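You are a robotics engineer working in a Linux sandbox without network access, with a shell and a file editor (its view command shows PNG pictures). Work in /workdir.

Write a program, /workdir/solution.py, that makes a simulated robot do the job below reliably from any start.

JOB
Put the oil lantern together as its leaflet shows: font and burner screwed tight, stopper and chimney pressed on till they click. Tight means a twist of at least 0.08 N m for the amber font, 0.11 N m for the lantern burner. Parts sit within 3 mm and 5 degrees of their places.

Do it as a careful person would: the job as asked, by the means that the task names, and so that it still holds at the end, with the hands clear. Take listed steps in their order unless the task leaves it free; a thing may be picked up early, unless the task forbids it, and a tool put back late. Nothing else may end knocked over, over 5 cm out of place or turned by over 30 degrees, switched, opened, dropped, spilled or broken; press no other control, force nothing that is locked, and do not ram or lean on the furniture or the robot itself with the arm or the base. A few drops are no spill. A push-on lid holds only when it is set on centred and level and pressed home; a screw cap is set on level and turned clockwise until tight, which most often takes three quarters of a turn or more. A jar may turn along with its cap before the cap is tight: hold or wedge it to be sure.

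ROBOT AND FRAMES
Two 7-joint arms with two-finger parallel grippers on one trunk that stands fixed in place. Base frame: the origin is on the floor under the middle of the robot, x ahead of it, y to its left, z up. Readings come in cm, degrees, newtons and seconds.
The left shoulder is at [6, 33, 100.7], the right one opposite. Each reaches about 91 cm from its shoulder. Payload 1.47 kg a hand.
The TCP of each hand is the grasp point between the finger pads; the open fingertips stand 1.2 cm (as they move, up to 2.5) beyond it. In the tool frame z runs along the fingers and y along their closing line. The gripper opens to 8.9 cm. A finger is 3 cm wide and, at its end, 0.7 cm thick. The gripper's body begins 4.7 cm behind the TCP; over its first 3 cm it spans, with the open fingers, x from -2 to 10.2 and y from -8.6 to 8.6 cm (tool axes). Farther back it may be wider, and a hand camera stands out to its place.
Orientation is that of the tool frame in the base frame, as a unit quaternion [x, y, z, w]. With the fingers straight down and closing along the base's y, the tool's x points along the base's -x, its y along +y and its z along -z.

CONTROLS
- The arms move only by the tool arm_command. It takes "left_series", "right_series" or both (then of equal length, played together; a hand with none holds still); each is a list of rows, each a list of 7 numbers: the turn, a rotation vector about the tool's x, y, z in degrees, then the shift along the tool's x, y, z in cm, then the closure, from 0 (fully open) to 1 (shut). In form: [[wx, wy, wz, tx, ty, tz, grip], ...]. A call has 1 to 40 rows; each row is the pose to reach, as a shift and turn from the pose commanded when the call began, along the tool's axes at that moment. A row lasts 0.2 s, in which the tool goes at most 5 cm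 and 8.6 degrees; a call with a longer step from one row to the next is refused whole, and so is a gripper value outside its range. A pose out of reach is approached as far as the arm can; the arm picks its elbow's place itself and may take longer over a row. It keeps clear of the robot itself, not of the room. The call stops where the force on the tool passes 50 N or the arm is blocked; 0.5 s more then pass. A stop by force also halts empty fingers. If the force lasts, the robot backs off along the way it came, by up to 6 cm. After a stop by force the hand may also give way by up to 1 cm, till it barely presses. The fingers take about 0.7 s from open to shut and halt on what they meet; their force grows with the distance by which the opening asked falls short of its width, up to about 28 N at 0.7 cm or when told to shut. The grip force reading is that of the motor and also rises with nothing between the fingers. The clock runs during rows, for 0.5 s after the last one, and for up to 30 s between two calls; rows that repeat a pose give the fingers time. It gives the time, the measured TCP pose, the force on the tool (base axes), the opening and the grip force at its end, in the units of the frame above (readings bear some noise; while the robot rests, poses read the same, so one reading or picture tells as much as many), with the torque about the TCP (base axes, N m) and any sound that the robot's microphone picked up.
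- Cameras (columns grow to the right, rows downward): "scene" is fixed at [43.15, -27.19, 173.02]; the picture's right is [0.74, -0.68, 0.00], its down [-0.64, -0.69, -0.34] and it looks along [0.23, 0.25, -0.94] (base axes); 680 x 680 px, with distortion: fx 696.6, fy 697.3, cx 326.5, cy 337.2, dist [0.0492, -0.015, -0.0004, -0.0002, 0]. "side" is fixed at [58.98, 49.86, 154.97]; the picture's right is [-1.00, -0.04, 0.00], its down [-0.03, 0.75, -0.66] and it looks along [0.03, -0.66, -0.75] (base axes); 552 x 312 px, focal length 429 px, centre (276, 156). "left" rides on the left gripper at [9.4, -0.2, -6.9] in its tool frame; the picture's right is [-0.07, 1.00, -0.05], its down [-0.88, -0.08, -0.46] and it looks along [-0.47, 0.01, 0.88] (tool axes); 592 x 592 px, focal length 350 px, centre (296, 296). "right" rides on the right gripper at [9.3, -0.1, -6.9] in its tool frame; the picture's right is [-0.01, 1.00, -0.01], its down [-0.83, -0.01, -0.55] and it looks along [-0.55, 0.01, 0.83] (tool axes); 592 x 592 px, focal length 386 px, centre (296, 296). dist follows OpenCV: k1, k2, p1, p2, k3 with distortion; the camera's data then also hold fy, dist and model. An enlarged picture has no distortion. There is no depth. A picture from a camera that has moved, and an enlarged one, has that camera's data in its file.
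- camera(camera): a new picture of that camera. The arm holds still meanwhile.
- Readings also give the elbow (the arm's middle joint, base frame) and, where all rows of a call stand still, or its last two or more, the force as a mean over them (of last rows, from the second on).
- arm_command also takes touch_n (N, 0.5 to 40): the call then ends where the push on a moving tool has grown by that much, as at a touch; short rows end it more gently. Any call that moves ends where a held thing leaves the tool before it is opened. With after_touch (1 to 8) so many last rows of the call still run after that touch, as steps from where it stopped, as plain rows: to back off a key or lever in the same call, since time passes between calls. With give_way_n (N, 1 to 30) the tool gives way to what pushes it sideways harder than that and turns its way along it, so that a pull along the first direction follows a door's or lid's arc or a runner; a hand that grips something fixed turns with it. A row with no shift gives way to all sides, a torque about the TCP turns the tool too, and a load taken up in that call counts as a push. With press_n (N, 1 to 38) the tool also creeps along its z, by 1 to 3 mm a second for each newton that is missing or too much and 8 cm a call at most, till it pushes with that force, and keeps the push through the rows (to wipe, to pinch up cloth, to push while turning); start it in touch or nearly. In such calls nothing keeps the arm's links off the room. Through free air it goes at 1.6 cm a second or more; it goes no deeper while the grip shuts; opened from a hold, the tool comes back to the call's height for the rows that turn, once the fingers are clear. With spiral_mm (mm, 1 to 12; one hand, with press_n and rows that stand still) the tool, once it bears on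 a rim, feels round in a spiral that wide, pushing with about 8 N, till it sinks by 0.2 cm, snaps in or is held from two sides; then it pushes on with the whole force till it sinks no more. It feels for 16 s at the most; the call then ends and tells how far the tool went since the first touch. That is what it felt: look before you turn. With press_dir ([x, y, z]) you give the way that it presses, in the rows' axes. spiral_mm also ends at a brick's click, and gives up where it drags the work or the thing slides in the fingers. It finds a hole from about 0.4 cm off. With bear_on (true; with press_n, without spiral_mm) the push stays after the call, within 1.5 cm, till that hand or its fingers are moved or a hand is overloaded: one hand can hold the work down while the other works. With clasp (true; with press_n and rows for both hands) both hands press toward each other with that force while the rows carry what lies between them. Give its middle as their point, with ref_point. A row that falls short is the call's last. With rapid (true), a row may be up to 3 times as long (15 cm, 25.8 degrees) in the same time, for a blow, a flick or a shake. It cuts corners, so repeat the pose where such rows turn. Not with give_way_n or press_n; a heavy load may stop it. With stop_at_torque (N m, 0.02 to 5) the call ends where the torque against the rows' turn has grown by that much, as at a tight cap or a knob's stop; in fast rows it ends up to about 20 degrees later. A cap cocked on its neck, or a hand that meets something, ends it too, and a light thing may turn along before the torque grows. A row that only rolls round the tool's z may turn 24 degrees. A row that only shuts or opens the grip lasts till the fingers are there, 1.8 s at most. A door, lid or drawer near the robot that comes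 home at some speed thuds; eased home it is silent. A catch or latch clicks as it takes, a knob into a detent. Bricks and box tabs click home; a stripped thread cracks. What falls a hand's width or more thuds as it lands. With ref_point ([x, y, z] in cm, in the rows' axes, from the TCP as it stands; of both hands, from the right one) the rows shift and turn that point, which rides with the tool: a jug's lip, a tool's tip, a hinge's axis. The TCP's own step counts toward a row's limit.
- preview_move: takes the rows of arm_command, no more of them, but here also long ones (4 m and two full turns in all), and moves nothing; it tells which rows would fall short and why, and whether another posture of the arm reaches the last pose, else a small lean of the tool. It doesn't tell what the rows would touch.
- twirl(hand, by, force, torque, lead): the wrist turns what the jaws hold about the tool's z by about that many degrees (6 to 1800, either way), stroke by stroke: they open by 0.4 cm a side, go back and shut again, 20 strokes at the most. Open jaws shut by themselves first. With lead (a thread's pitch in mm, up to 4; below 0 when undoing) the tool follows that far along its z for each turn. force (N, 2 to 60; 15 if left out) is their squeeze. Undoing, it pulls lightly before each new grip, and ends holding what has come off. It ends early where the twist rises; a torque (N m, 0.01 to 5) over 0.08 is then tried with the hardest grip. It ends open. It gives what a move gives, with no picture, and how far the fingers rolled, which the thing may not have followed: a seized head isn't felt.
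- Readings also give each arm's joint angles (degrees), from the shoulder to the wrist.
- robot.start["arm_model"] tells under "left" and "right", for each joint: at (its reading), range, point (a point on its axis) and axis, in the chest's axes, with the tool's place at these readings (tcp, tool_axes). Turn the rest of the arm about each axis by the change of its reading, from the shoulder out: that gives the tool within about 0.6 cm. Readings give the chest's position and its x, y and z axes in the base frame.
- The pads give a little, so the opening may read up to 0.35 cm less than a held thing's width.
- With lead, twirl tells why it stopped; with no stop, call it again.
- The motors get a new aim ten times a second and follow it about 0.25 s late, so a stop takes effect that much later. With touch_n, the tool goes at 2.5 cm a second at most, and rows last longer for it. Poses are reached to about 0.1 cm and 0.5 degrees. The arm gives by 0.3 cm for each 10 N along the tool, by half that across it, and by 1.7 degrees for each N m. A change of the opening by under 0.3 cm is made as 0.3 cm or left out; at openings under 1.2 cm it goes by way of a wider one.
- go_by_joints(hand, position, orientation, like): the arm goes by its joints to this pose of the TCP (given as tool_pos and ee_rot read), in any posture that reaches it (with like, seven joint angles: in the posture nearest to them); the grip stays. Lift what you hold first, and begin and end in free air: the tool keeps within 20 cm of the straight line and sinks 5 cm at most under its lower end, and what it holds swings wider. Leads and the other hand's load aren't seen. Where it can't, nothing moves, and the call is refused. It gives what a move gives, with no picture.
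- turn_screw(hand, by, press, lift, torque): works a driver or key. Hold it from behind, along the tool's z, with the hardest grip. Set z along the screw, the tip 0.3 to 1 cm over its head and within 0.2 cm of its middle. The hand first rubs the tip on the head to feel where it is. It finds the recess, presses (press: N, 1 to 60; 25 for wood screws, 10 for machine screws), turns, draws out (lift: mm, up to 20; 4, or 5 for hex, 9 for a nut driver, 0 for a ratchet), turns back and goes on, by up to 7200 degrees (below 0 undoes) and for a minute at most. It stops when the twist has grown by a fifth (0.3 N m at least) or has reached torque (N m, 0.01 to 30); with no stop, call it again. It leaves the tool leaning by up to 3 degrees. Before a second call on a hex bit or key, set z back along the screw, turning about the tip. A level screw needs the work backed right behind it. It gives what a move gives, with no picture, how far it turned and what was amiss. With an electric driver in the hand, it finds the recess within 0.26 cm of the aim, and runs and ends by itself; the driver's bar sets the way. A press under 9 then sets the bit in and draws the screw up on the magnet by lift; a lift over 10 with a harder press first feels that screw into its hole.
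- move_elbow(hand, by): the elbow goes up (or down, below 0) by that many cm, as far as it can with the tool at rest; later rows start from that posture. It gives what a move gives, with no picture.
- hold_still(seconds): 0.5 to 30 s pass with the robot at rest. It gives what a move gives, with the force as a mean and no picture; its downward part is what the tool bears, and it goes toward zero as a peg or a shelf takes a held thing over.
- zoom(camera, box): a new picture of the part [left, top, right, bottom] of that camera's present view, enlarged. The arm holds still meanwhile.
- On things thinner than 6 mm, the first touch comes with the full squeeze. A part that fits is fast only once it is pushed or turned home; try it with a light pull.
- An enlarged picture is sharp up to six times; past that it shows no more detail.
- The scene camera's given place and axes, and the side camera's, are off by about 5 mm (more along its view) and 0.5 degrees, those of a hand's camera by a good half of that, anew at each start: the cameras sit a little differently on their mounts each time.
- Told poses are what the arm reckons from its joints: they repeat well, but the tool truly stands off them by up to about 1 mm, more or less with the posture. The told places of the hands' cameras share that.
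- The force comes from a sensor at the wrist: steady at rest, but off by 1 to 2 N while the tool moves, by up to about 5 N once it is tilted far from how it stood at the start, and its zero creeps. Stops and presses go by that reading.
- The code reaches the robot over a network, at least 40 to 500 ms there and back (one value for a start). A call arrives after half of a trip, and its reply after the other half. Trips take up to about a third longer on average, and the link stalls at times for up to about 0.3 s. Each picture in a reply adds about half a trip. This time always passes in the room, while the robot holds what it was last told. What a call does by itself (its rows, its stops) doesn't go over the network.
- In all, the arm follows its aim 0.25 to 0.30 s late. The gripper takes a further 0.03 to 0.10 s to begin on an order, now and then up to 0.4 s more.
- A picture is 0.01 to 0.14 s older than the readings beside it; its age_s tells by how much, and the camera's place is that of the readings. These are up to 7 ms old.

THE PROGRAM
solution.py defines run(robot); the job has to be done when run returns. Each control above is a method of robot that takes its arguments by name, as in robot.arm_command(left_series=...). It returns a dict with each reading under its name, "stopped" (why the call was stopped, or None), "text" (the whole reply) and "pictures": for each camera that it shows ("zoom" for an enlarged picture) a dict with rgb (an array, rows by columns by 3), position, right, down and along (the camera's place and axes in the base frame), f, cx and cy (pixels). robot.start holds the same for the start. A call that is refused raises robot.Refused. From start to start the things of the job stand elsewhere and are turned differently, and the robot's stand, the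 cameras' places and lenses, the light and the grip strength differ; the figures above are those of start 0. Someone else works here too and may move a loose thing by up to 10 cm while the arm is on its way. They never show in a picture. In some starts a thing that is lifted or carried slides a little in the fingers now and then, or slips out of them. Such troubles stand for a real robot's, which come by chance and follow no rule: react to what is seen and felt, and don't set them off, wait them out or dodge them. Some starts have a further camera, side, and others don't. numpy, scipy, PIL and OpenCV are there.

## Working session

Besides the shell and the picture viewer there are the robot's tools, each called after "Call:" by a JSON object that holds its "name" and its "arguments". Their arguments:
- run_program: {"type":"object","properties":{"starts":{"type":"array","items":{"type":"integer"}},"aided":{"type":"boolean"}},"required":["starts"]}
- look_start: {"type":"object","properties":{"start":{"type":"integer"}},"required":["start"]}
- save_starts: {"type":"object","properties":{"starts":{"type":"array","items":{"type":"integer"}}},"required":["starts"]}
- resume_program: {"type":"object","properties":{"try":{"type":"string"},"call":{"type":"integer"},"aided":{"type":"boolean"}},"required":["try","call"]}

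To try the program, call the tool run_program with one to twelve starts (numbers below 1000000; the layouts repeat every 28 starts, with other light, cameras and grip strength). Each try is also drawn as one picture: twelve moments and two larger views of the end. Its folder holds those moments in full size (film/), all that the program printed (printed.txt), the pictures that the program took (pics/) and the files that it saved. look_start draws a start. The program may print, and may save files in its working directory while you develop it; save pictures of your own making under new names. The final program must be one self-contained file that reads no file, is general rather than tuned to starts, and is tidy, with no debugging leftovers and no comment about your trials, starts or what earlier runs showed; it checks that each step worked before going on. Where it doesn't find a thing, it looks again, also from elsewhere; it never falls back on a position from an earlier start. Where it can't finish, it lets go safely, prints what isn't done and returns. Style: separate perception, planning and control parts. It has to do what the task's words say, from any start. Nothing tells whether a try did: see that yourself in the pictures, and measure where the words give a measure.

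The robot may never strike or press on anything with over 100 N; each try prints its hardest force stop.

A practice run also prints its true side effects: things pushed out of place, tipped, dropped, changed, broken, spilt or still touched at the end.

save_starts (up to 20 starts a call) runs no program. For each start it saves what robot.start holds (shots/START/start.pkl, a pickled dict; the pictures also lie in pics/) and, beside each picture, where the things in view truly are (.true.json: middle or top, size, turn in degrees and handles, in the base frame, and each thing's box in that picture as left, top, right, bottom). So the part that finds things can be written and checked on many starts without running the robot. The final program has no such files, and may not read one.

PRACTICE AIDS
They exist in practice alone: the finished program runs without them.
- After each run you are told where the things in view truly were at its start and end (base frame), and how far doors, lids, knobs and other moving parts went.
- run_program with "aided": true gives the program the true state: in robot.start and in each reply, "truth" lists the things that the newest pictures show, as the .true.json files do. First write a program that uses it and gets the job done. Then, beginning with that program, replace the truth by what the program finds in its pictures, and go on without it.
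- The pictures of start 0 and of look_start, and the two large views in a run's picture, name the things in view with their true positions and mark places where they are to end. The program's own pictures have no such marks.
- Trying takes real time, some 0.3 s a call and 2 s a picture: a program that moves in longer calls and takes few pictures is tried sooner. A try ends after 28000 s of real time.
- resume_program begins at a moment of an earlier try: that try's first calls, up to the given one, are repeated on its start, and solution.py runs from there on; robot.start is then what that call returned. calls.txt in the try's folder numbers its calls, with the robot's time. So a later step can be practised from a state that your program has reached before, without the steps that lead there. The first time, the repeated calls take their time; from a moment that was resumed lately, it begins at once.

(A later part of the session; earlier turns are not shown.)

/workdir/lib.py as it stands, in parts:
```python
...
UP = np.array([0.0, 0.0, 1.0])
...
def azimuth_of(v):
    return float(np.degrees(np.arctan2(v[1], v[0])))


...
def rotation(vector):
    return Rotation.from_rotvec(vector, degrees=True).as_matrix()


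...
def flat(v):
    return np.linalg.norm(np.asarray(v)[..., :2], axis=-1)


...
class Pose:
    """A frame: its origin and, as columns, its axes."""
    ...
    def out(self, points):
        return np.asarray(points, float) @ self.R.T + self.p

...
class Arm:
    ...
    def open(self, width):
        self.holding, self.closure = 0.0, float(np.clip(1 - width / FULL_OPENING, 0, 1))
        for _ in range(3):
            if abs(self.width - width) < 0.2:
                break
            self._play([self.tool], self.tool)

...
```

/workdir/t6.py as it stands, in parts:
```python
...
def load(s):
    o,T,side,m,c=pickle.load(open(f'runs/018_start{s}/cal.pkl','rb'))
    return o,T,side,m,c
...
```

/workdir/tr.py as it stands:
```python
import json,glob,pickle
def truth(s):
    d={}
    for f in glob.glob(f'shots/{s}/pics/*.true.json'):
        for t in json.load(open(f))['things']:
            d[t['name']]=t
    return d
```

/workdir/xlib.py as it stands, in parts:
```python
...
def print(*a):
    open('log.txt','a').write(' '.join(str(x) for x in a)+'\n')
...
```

```bash
cd /workdir && for sp in 7:stopper 9:spreader 10:spreader; do s=${sp%:*}; p=${sp#*:}; echo "=== $s"; n=$(grep -n "INJECT $p" runs/027_start$s/log.txt | cut -d: -f1); tail -n +$((n-5)) runs/027_start$s/log.txt | grep -E '!!|RIGHT|ANY2|TRUE|plan|lower|^> (stand_up|search|move_lantern|set_on)' | cut -c1-150 | head -24; done; python3 - <<'E'
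import json,glob
for s in (7,9,10):
    t=json.load(open(glob.glob(f'shots/{s}/pics/*scene.true.json')[0]))
    t=t if isinstance(t,list) else t.get('things',t)
    print(s,[(x['name'],x['centre'],x.get('size')) for x in t if 'peg' in x['name'] or 'hold' in x['name']])
E
cat fv.py
```

```text
=== 7
      TRUE filler stopper [62.7, 5.7, 80.2] tilt 0 z [79.4, 81.0]
      TRUE filler stopper [61.4, 7.6, 75.3] tilt 180 z [74.5, 76.1]
!! INJECT stopper 0.27
!! set_on Slipped injected 
> search stopper
  ANY2 fit[62] stopper share 0.27 [58.39 14.84 75.17] near [58.64 15.05 75.84] lean 144.22 az -142.78
  ANY2 fit[64] stopper share 0.63 [ 71.78 -14.5   83.59] near [ 71.76 -14.51  84.36] lean 0.42 az 103.42
  ANY2 fit[71] stopper share 0.55 [57.27  4.93 77.03] near [57.97  6.17 74.21] lean 3.27 az 85.87
  ANY2 fit[73] stopper share 0.82 [61.35  7.57 75.25] near [60.77  6.77 77.65] lean 179.84 az 84.12
> stand_up stopper
!! plan Trouble there is no way to stand the stopper up 
> search stopper
  ANY2 fit[92] stopper share 0.84 [61.34  7.58 75.25] near [61.35  7.57 75.25] lean 179.77 az -146.40
> stand_up stopper
!! plan Trouble there is no way to stand the stopper up 
> search stopper
  ANY2 fit[111] stopper share 0.80 [61.33  7.59 75.29] near [61.18  7.38 75.28] lean 179.56 az 151.18
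> stand_up stopper
!! plan Trouble there is no way to stand the stopper up 
> search stopper
  ANY2 fit[132] stopper share 0.82 [61.34  7.57 75.24] near [61.18  7.38 75.28] lean 179.79 az 7.87
> stand_up stopper
!! plan Trouble there is no way to stand the stopper up 
> search stopper
=== 9
      TRUE flame spreader [59.8, -3.5, 82.0] tilt 16 z [80.6, 83.5]
      TRUE flame spreader [59.3, -13.1, 74.5] tilt 81 z [73.2, 75.9]
!! INJECT spreader 0.22
!! set_on Slipped injected 
      TRUE flame spreader [57.0, -14.3, 74.5] tilt 81 z [73.2, 75.8]
> search spreader
  ANY2 fit[164] spreader share 0.18 [59.96 -0.1  73.39] near [58.34  1.33 75.51] lean 21.65 az 168.37
  ANY2 fit[166] spreader share 0.55 [ 64.67 -16.75  89.35] near [ 64.67 -16.82  89.83] lean 171.04 az 171.48
> move_lantern spreader
  plan burner cost 0.14 tilt 0 roll 2 0 slack 9.95 13.43 sweep 0
  plan burner cost 0.14 tilt 0 roll 1 0 slack 9.92 13.38 sweep 0
    #513 1139.20 reach_down/lower 8 [ 64.68 -16.69  89.31] F [ 0.2 -0.1 -0.1] M 0.01 w 6.00 q 8 30 9 87 -5 62 1 
      TRUE lantern foot [64.7, -16.6, 77.2] tilt 0 z [74.8, 79.6]
      TRUE shade ring [64.7, -16.6, 87.7] tilt 0 z [85.7, 89.6]
      TRUE round wick [64.7, -16.6, 89.3] tilt 0 z [88.1, 90.5]
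      TRUE amber font [64.7, -16.6, 82.5] tilt 0 z [78.8, 86.1]
      TRUE filler stopper [67.8, -16.6, 85.1] tilt 0 z [84.2, 85.9]
      TRUE lantern burner [64.3, -16.6, 88.0] tilt 0 z [85.2, 90.7]
      TRUE lantern foot [56.7, -6.1, 76.8] tilt 0 z [74.4, 79.2]
      TRUE shade ring [56.7, -6.1, 87.2] tilt 0 z [85.3, 89.2]
      TRUE round wick [56.7, -6.1, 88.9] tilt 0 z [87.7, 90.1]
      TRUE amber font [56.7, -6.1, 82.0] tilt 0 z [78.4, 85.7]
      TRUE filler stopper [59.7, -5.5, 84.6] tilt 0 z [83.8, 85.4]
      TRUE lantern burner [56.3, -6.2, 87.5] tilt 0 z [84.8, 90.3]
=== 10
      TRUE flame spreader [58.7, 1.1, 90.3] tilt 1 z [88.9, 91.6]
      TRUE flame spreader [58.8, 0.8, 76.1] tilt 0 z [74.8, 77.4]
!! INJECT spreader 0.49
!! set_on Slipped injected 
> search spreader
  ANY2 fit[133] spreader share 0.89 [58.74  0.86 76.04] near [58.73  0.86 75.98] lean 0.49 az 142.67
> set_on spreader
  plan spreader cost 21.84 tilt 0 roll 60 -3 slack 9.36 7.95 sweep 0
  plan spreader cost 21.84 tilt 0 roll 60 -3 slack 9.37 7.95 sweep 0
    #466 908.50 reach_down/lower 12 [58.77  1.53 81.42] F [0.1 0.3 1.2] M 0.01 w 2.60 q 6 46 36 83 -30 59 -43 stopped in row 6 (right hand): the force
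    #467 909.60 lower/wait  [58.66  1.54 81.43] F [0.3 0.2 0.8] M 0.03 w 2.60 q 6 46 36 83 -30 59 -43 
!! reach_down Trouble the fingers met something on their way down 
> search spreader
  ANY2 fit[142] spreader share 0.88 [58.74  0.85 75.96] near [58.73  0.86 75.98] lean 0.26 az 154.01
> set_on spreader
  plan spreader cost 25.17 tilt 0 roll 82 -3 slack 9.63 7.99 sweep 0
  plan spreader cost 29.17 tilt 0 roll 82 -3 slack 9.64 7.99 sweep 0
    #492 950.70 reach_down/lower 12 [58.45  1.52 81.39] F [-0.4  0.   1.3] M -0.02 w 2.64 q 2 48 42 84 -35 60 -62 stopped in row 6 (right hand): the f
    #493 951.80 lower/wait  [58.38  1.42 81.39] F [-0.   0.   0.8] M 0.01 w 2.64 q 2 48 42 84 -35 60 -62 
!! reach_down Trouble the fingers met something on their way down 
> search spreader
  ANY2 fit[150] spreader share 0.87 [58.73  0.84 75.9 ] near [58.73  0.86 75.98] lean 0.20 az 79.47
> set_on spreader
  plan spreader cost 25.81 tilt 0 roll 60 -3 slack 9.38 7.98 sweep 0
7 [('burner holder', [57.9, 7.8, 75.0], [18.4, 5.4, 1.1]), ('red peg light', [62.1, 24.7, 76.8], [1.3, 1.3, 3.7]), ('yellow peg light', [60.7, 28.1, 76.8], [1.3, 1.3, 3.7]), ('blue peg light', [65.8, 26.2, 76.8], [1.3, 1.3, 3.7]), ('red peg light', [59.4, 31.4, 76.8], [1.3, 1.3, 3.7]), ('red peg light', [64.5, 29.6, 76.8], [1.3, 1.3, 3.7]), ('blue peg light', [58.1, 34.8, 76.8], [1.3, 1.3, 3.7])]
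9 [('burner holder', [59.0, 9.1, 74.4], [18.8, 5.5, 1.1]), ('red peg light', [56.1, 28.1, 75.9], [1.1, 1.1, 3.3]), ('blue peg light', [59.7, 28.0, 75.9], [1.1, 1.1, 3.3]), ('yellow peg light', [56.1, 31.3, 75.9], [1.1, 1.1, 3.3]), ('red peg light', [59.7, 31.2, 75.9], [1.1, 1.1, 3.3]), ('red peg light', [56.1, 34.5, 75.9], [1.1, 1.1, 3.3]), ('yellow peg light', [59.7, 34.4, 75.9], [1.1, 1.1, 3.3])]
10 [('burner holder', [56.1, 13.6, 75.2], [19.0, 5.6, 1.1]), ('red peg light', [60.1, 32.4, 76.8], [1.2, 1.2, 3.5]), ('yellow peg light', [58.8, 35.5, 76.8], [1.2, 1.2, 3.5]), ('red peg light', [57.5, 38.6, 76.8], [1.2, 1.2, 3.5]), ('blue peg light', [63.6, 33.8, 76.8], [1.2, 1.2, 3.5]), ('red peg light', [62.3, 37.0, 76.8], [1.2, 1.2, 3.5]), ('blue peg light', [56.2, 41.8, 76.8], [1.2, 1.2, 3.5])]
"""fv.py run:idx ... -> draws the logged fits; importable: loadfit(run,idx)"""
import sys,glob,pickle,zlib,functools
from lib import *
from ds import sheet
@functools.lru_cache(None)
def fits(run): return pickle.load(open(glob.glob(f'runs/{run}')[0]+'/fits.pkl','rb'))
@functools.lru_cache(None)
def crcs(run): return {zlib.crc32(cv2.imread(f)[:,:,::-1].tobytes()):f for f in glob.glob(f'runs/{run}/pics/*.png')}
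@functools.lru_cache(None)
def shp(n,k): return Shape(k,**KIT[n])
def loadfit(run,i):
    f=dict(fits(run)[i]); R=f['cam'][1]
    pic=dict(rgb=cv2.imread(crcs(run)[f['crc']])[:,:,::-1].copy(),position=f['cam'][0],right=R[:,0],down=R[:,1],along=R[:,2],f=f['f'],cx=f['c'][0]+.5,cy=f['c'][1]+.5)
    f['view']=View(pic,Pose(np.zeros(3)),f['hand'] and (Pose(*f['hand'][0]),f['hand'][1])); k=round(f['scale'],4)
    f['shape']=shp(f['name'],k).fallen if f.get('fallen') else shp(f['name'],k); f['guesses']=[Pose(*g) for g in f['guesses']]; f['others']=[(shp(n,k),Pose(*p)) for n,p in f['others']]; f['pose']=Pose(*f['pose']); return f
def draw(f,pose=None,text=''):
    v=f['view']; im=v.rgb[:,:,::-1].copy(); pose=pose or f['pose']
    for u in v.project(pose.out(v.visible_edges(f['shape'],pose,f['others'])[0])): cv2.circle(im,tuple(int(x) for x in np.round(u*16)),22,(255,0,255),-1,cv2.LINE_AA,4)
    cv2.putText(im,text or '%s %s %.2f'%(f['by'],f['name'],f['share']),(5,28),0,.9,(0,255,0),2); return im
if __name__=='__main__':
    ims=[]
    for a in sys.argv[3:]:
        r,I=a.split(':'); r=r.replace('_','_start')
        ims+=[draw(loadfit(r,int(i))) for i in I.split(',')]
    sheet(ims,int(sys.argv[1]),int(sys.argv[2]))
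```

```bash
cd /workdir && n=$(grep -n "> set_on spreader" runs/027_start10/log.txt | head -1| cut -d: -f1); grep -E "TRUE (lantern foot|glass chimney|opal|.*shade )" runs/027_start10/log.txt | tail -8;  tail -n +$n runs/027_start10/log.txt | grep -vE "fit\[[0-9]+\] confirm" | cut -c1-220 | head -58; ls runs/027_start10/film | head -20
```

```text
      TRUE shade ring [69.3, -14.3, 88.2] tilt 0 z [86.2, 90.2]
      TRUE shade ring [69.3, -14.2, 87.6] tilt 0 z [85.7, 89.6]
      TRUE lantern foot [69.3, -14.2, 77.6] tilt 0 z [75.1, 80.0]
      TRUE shade ring [69.3, -14.2, 88.1] tilt 0 z [86.1, 90.1]
      TRUE lantern foot [61.8, -8.4, 78.1] tilt 0 z [75.6, 80.5]
      TRUE shade ring [61.8, -8.5, 88.6] tilt 0 z [86.6, 90.6]
      TRUE lantern foot [61.9, -8.5, 77.1] tilt 0 z [74.7, 79.6]
      TRUE shade ring [61.8, -8.5, 87.7] tilt 0 z [85.6, 89.7]
> set_on spreader
> take spreader
  plan spreader cost 0.36 tilt 0 roll 2 -3 slack 8.02 8.64 sweep 0
    #432 858.90 _travel/travel 14 [56.96  6.2  81.67] F [-0.1 -0.1 -0.3] M 0.00 w 2.51 q 17 47 29 78 -23 60 10 
  fit[127] locate spreader share 0.95 [57.01  6.22 75.12] d [ 0.    0.01 -0.  ] lean 0.00
  plan spreader cost 0.36 tilt 0 roll 2 -3 slack 8.02 8.64 sweep 0
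> reach_down [57.01  6.22 79.06]
    #435 860.40 _travel/travel 3 [56.98  6.21 81.23] F [ 0.   0.1 -0.1] M 0.00 w 2.51 q 17 47 28 79 -24 59 10 
    #436 862.40 reach_down/lower 7 [56.96  6.22 79.06] F [-0.1  0.  -0.2] M 0.00 w 2.51 q 17 49 28 80 -25 57 11 
    #437 863.80 take/grip 3 [56.96  6.23 79.07] F [-0.   0.   0.1] M -0.01 w 1.67 q 17 49 28 80 -25 57 11 
      TRUE flame spreader [57.0, 6.2, 77.4] tilt 1 z [76.0, 78.7]
    #438 865.90 set_on/shift 8 [56.97  6.2  80.05] F [-0.  -0.2 -0.1] M -0.01 w 1.67 q 17 48 28 80 -24 58 10 
      TRUE flame spreader [58.7, 1.1, 90.3] tilt 1 z [88.9, 91.6]
    #439 869.40 set_on/_travel 13 [58.65  1.14 92.93] F [ 0.1 -0.1 -0.1] M 0.00 w 1.67 q 12 36 29 77 -17 71 9 
      TRUE flame spreader [58.8, 0.8, 76.1] tilt 0 z [74.8, 77.4]
    #440 870.60 set_on/_travel 3 [59.68 -1.98 94.99] F [ 0.  -0.1 -0.1] M 0.00 w 2.73 q 9 33 29 77 -16 73 6 heard: thud
!! INJECT spreader 0.49
!! set_on Slipped injected 
> put_back
    #441 871.80 let_go/rise 3 [59.67 -1.98 94.96] F [ 0.2 -0.   0.1] M 0.00 w 2.73 q 9 33 29 77 -16 73 6 
> survey spreader
    #442 873.00 _travel/travel 3 [59.67 -1.98 94.96] F [ 0.2 -0.   0.1] M 0.00 w 2.73 q 9 33 29 77 -16 73 6 
    #443 878.00 _travel/travel 22 [ 28.02 -42.08 108.13] F [ 0.   0.1 -0. ] M 0.01 w 2.73 q -22 -47 0 136 0 90 -12 
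    #444 878.80 park/swing_to  [ 28.05 -41.97 108.13] F [-0.1 -0.1  0. ] M 0.01 w 2.73 q -22 -47 0 136 0 91 -12 
> face ring
    #451 884.80 _travel/travel 19 [ 57.66 -10.24  99.05] F [0.1 0.1 0.1] M -0.02 w 2.73 q -4 9 29 106 -6 53 4 
  fit[132] locate ring share 0.85 [61.89 -8.44 85.7 ] d [ 0.03 -0.04 -0.05] lean 0.00
> search spreader
    #453 886.00 search/open 1 [ 57.66 -10.23  99.04] F [0. 0. 0.] M -0.01 w 6.01 q -4 9 29 106 -6 53 4 
    #454 888.90 _travel/travel 11 [50.46  3.56 93.69] F [-0.1 -0.5  0.3] M 0.02 w 6.01 q 22 21 30 100 -43 64 41 
    #456 891.60 _travel/travel 10 [53.86 -2.15 93.79] F [-0.  0.  0.] M -0.02 w 6.01 q 0 15 35 109 -12 46 8 
  ANY2 fit[133] spreader share 0.89 [58.74  0.86 76.04] near [58.73  0.86 75.98] lean 0.49 az 142.67
> fit spreader
> set_on spreader
> take spreader
    #458 897.70 take/open 1 [53.86 -2.25 93.8 ] F [-0.1  0.1 -0.1] M -0.01 w 2.64 q 0 14 35 110 -11 46 7 
  plan spreader cost 21.84 tilt 0 roll 60 -3 slack 9.36 7.95 sweep 0
    #460 902.50 _travel/travel 18 [58.73  1.56 83.59] F [ 0.   0.2 -0.1] M 0.01 w 2.60 q 6 45 37 82 -29 62 -44 
  fit[135] locate spreader share 0.92 [58.72  0.87 74.74] d [-0.01  0.   -0.02] lean 0.00
  plan spreader cost 21.84 tilt 0 roll 60 -3 slack 9.37 7.95 sweep 0
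> reach_down [58.67  1.57 78.68]
    #464 904.50 _travel/travel 3 [58.6   1.57 83.14] F [0.1 0.  0.2] M 0.01 w 2.60 q 6 45 37 83 -29 61 -44 
    #465 906.70 reach_down/settle 8 [58.7   1.58 83.11] F [-0.  -0.1  0.2] M 0.01 w 2.60 q 6 45 37 83 -29 61 -44 
    #466 908.50 reach_down/lower 12 [58.77  1.53 81.42] F [0.1 0.3 1.2] M 0.01 w 2.60 q 6 46 36 83 -30 59 -43 stopped in row 6 (right hand): the force on the tool changed by as much as was asked; the commanded pose now l
    #467 909.60 lower/wait  [58.66  1.54 81.43] F [0.3 0.2 0.8] M 0.03 w 2.60 q 6 46 36 83 -30 59 -43 
    #468 911.60 take/reach_down 7 [58.7   1.65 83.05] F [ 0.1  0.1 -0. ] M 0.01 w 2.64 q 7 45 36 82 -29 61 -44 
!! reach_down Trouble the fingers met something on their way down 
> put_back
    #469 913.60 let_go/rise 7 [58.7   1.62 83.58] F [ 0.   0.1 -0. ] M 0.01 w 2.60 q 6 45 37 82 -29 62 -44 
> survey spreader
    #470 916.00 _travel/travel 9 [58.68  1.6  93.76] F [ 0.   0.3 -0.1] M 0.01 w 2.64 q 7 39 39 74 -24 74 -47 
    #471 921.20 _travel/travel 23 [ 28.09 -42.08 108.12] F [-0.1 -0.   0.1] M 0.00 w 2.60 q -35 -47 7 136 5 91 -20 
    #472 922.30 park/swing_to  [ 27.98 -41.97 108.11] F [ 0.1 -0.1  0. ] M 0.01 w 2.60 q -23 -47 0 136 0 91 -13 
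> face ring
    #479 928.40 _travel/travel 19 [ 57.82 -10.39  98.69] F [ 0.1  0.1 -0. ] M -0.01 w 2.60 q -6 10 31 106 -7 53 5 
  fit[141] locate ring share 0.83 [61.86 -8.45 85.7 ] d [ 0.   -0.05 -0.04] lean 0.00
> search spreader
    #481 929.80 search/open 1 [ 57.81 -10.39  98.69] F [-0.1  0.1  0. ] M -0.01 w 6.01 q -6 10 31 106 -7 53 5 
00_0s.png
01_69s.png
02_133s.png
03_310s.png
04_469s.png
05_598s.png
06_796s.png
07_898s.png
08_965s.png
09_1009s.png
10_1052s.png
11_1095s.png
```

```bash
cd /workdir && cat pl.py; cat ed.py; cat build; cat any5.py | head -40
```

```text
import os; os.environ['OMP_NUM_THREADS']='1'
from lib import *
from tr import truth
import sys,time,multiprocessing as mp,collections
TN = dict(foot='lantern foot', font='amber font', stopper='filler stopper', ring='shade ring', burner='lantern burner', wick='round wick', spreader='flame spreader', chimney='glass chimney', shade='opal shade')
def mk(s,upto):
    T=truth(s); z=T['glass chimney']['foot_top_z']; b=Bench((z[1]-z[0])/12.97,Pose(z[0]*UP))
    for n in PARTS: b.poses[n]=Pose(np.r_[T[TN[n]]['centre'][:2],z[0]+PARTS[n].rest*b.scale])
    b.note_layout(); b.poses['burner']=Pose(np.r_[b.holder.out([-1.95*b.scale,0,0])[:2],b.poses['burner'].p[2]])
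    P=Planner(np.array([6,33 if s%28==2 else -33,100.7]))
    for n in list(PARTS)[1:]:
        if n in SITES:
            d=P.way_to_site(b,*SITES[n]); b.poses.update({k:b.poses[k].shifted(d) for k in b.lantern})
        if n=='stopper': b.poses['font']=facing(b.poses['font'],P.outward(b.poses['font'].p))
        if n==upto: return b,P
        b.note_set_on(n,Pose(b.seat(n)))
def ang(P,t):
    a,s,u=t.axis@rotation(P.outward(t.p)*UP); return '%d/%d/%d'%(np.degrees(np.arctan2(a,-u)),np.degrees(np.arcsin(s)),P.roll(t))
def drop(s,n,lean):
    b,P=mk(s,n); rng=np.random.default_rng(s+len(n)); sh=b.shapes[n]
    while 1:
        c=b.poses[n].p+rng.uniform(0,1)*(b.poses['foot'].p-b.poses[n].p)+rng.normal(0,3,3); c[2]=b.floor(c)
        p=Pose(c,rotation(rng.uniform(0,360)*UP))@resting(sh,lean); S=p.out(sh.skin())
        if (S[:,2]>b.floor(S,.01)-.01).all() and min(o.clearance(q.into(S)).min() for o,q in b.bodies(without=[n]))>.1: b.poses[n]=p; return b,P
def one(a):
    s,n,lean=a; b,P=drop(s,n,lean); o=''; d=[]
    try:
        if n in SITES and P.must_move(b,n):
            t=P.moving(b,n); sh=t.goal.p-b.poses[b.handle()].p; b.poses.update({k:b.poses[k].shifted(sh) for k in b.lantern}); o+='m'
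        for k in range(6):
            if not b.has_fallen(n): P.fitting(b,n); return o+'F',d
            t=Righting(P,b,n).plan(); g=t.goal; d.append(ang(P,t.pick)+'>'+ang(P,t.place)+' L%d c%d'%(round(g.lean),t.cost))
            if g.lean<40: b.poses[n]=Pose(np.r_[g.p[:2],b.level]); o+='S'
            else: b.poses[n]=Pose(np.r_[g.out(b.shapes[n].middle)[:2],b.level],rotation(azimuth_of(g.axis)*UP))@resting(b.shapes[n],PARTS[n].lying); o+='L'
    except Trouble as e: return o+'x',d
    return o,d
if __name__=='__main__':
  for a in sys.argv[1:]:
    n,l=a.split(':')[:2]; t=time.time()
    with mp.Pool(2) as Q: R=Q.map(one,[(s,n,int(l)) for s in range(28)],1)
    print(a,' '.join(r[0] for r in R),'%.0fs'%(time.time()-t))
    if a.endswith(':v'): print('   ',' | '.join(', '.join(r[1]) for r in R[:10]))
    if a.endswith(':p'):
        from ds import sheet; ims=[]
        for s,r in enumerate(R):
            if r[0].endswith('F'): continue
            b,P=drop(s,n,int(l)); im=np.full((400,480,3),255,np.uint8); U=lambda p:(np.stack([(15 if s!=2 else 45)-p[...,1],(90 if s!=2 else 85)-p[...,0]],-1)*8).astype(np.int32)
            cv2.polylines(im,[U(b.holder.out(np.array([[1,1,0],[1,-1,0],[-1,-1,0],[-1,1,0]])*[9.1,2.7,0]*b.scale))],True,(0,0,0))
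            for sh,p in b.bodies(): cv2.polylines(im,[cv2.convexHull(U(p.out(sh.skin())))],True,(0,0,255) if p.lean>5 else (90,90,90))
            p=b.poses[n]; cv2.line(im,U(p.p),U(p.out(6*UP)),(255,0,0)); cv2.putText(im,'%d %s'%(s,r[0]),(5,25),0,.9,(0,130,0),2); ims.append(im)
        sheet(ims,6,300)
def sub(f,a,b,n=1):
    f=path(f); s=open(f).read(); assert s.count(a)>=1,(f,a); assert n==0 or s.count(a)==1,("many",f,a); open(f,'w').write(s.replace(a,b))
def between(f,a,b,new):
    f=path(f); s=open(f).read(); i=s.index(a); j=s.index(b,i+1) if b else len(s); open(f,'w').write(s[:i]+new+s[j:])
def path(f):
    import glob
    return glob.glob('src/'+f+'_*.py')[0] if len(f)==1 else f
#!/bin/bash
# build [final]: lib.py = the program; solution.py = program (+ dev log unless final)
cd /workdir; cat src/[a-z]_*.py > lib.py
if [ "$1" = final ]; then cp lib.py solution.py; else cat lib.py dev.py > solution.py; fi
if [ "$1" = inj ]; then cat e_inj.py >> solution.py; echo "$2" >> solution.py; fi
python3 -c "import solution"
import os; os.environ['OMP_NUM_THREADS']='1'
from dd import *
import sys,time,multiprocessing as mp
cv2.setNumThreads(1)
tags=sys.argv[1].split(','); IT=[it for it in sorted(items(),key=lambda it:it['name']) if 20<it['truth']['tilt']<120 and it['id'] not in('12stopper','12spreader')]
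def crop(v,c,r):
    uv=v.project(c); h=int(r*v.pixels_per_cm(c)); a=np.clip(uv.astype(int)-h,0,None); R=v.pose.R
    return View(dict(rgb=v.rgb[a[1]:a[1]+2*h,a[0]:a[0]+2*h].copy(),position=v.pose.p,right=R[:,0],down=R[:,1],along=R[:,2],f=v.f,cx=v.centre[0]+.5-a[0],cy=v.centre[1]+.5-a[1]),Pose(np.zeros(3)),v.hand)
def one(k):
    it=IT[k]; rng=np.random.default_rng(k); b=mkbench(it); sh=b.shapes[it['name']].fallen; c=np.array(it['truth']['centre']); o=it['id']
    for _ in range(int(sys.argv[2])):
        V=[crop(it['view'](t),c,sh.extent*1.3+(.3 if len(tags)==1 else 1)) for t in tags]
        p,s=any_pose(V,sh,c+rng.uniform(-1,1,3),b.bodies()); T=it['truth']['tilt']
        o+=' %.2f%s'%(s,'' if min(abs(p.lean-T),abs(180-p.lean-T))<5 and np.linalg.norm(p.out(sh.middle)-c)<1.2 else '!')
    return o
t=time.time()
with mp.Pool(2) as P: print(' | '.join(P.map(one,range(len(IT)),1)),time.time()-t)
```

```bash
cd /workdir && python3 fv.py 3 400 027_7:73,71 027_1:149 027_6:69,62 027_9:166
```

```text
(no output)
```

View /workdir/v/a.png

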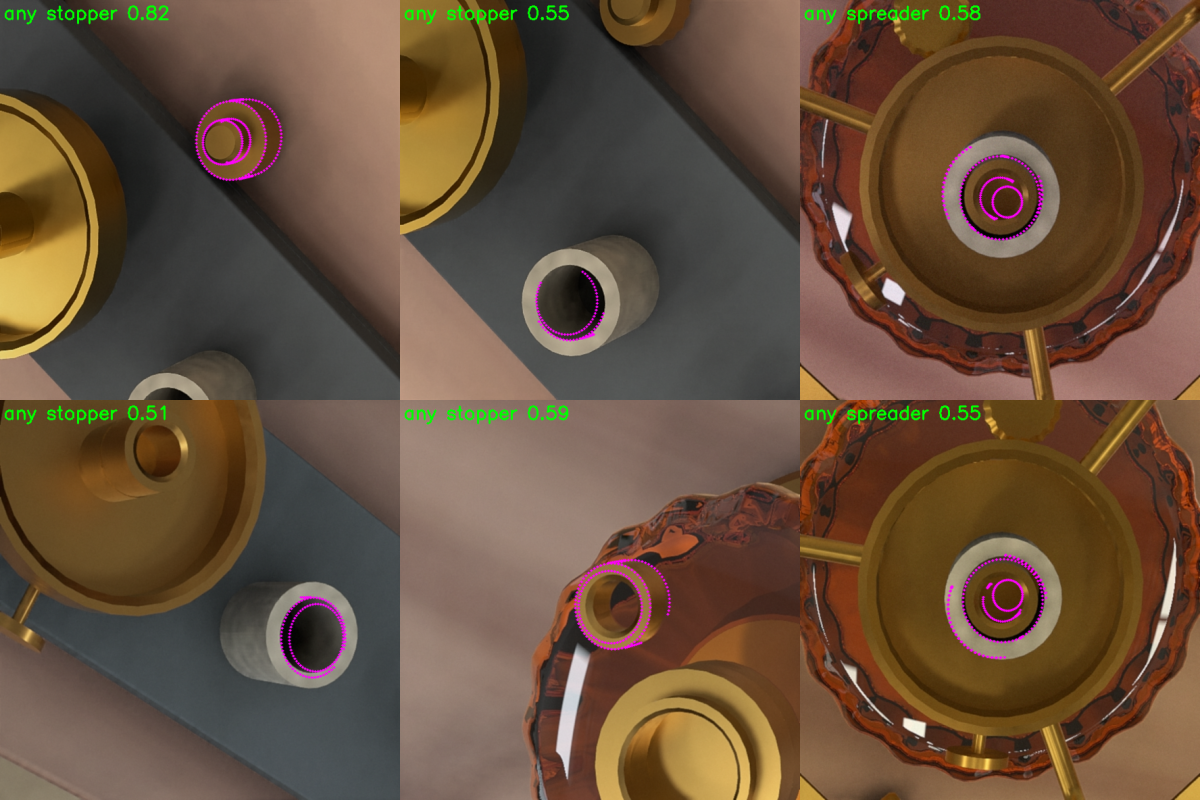

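```bash
cd /workdir
python3 - <<'E'
from lib import *
from tr import truth
o=[]
for s in range(68):
    T=truth(s); a,b=np.array(T['filler stopper']['centre']),np.array(T['flame spreader']['centre']); H=Pose((a+b)/2,rotation(azimuth_of(b-a)*UP))
    k=flat(b-a)/14.44; d=np.array(T['lantern burner']['centre'])-H.out([-1.95*k,0,0]); o.append('%d/%d'%(azimuth_of(b-a),azimuth_of(d)))
print(' '.join(o))
E
```

```text
-67/-156 -97/170 -133/128 -95/178 -79/-168 -95/158 -92/175 -95/-178 -90/-177 -95/171 -82/-167 -82/-163 -67/-155 -105/157 -110/-148 -79/-146 -75/-169 -130/146 -99/164 -49/-127 -91/-172 -102/158 -73/-160 -75/-159 -95/173 -85/-170 -106/167 -104/176 -67/-156 -97/170 -133/128 -95/178 -79/-168 -95/158 -92/175 -95/-178 -90/-177 -95/171 -82/-167 -82/-163 -67/-155 -105/157 -110/-148 -79/-146 -75/-169 -130/146 -99/164 -49/-127 -91/-172 -102/158 -73/-160 -75/-159 -95/173 -85/-170 -106/167 -104/176 -67/-156 -97/170 -133/128 -95/178 -79/-168 -95/158 -92/175 -95/-178 -90/-177 -95/171 -82/-167 -82/-163
```

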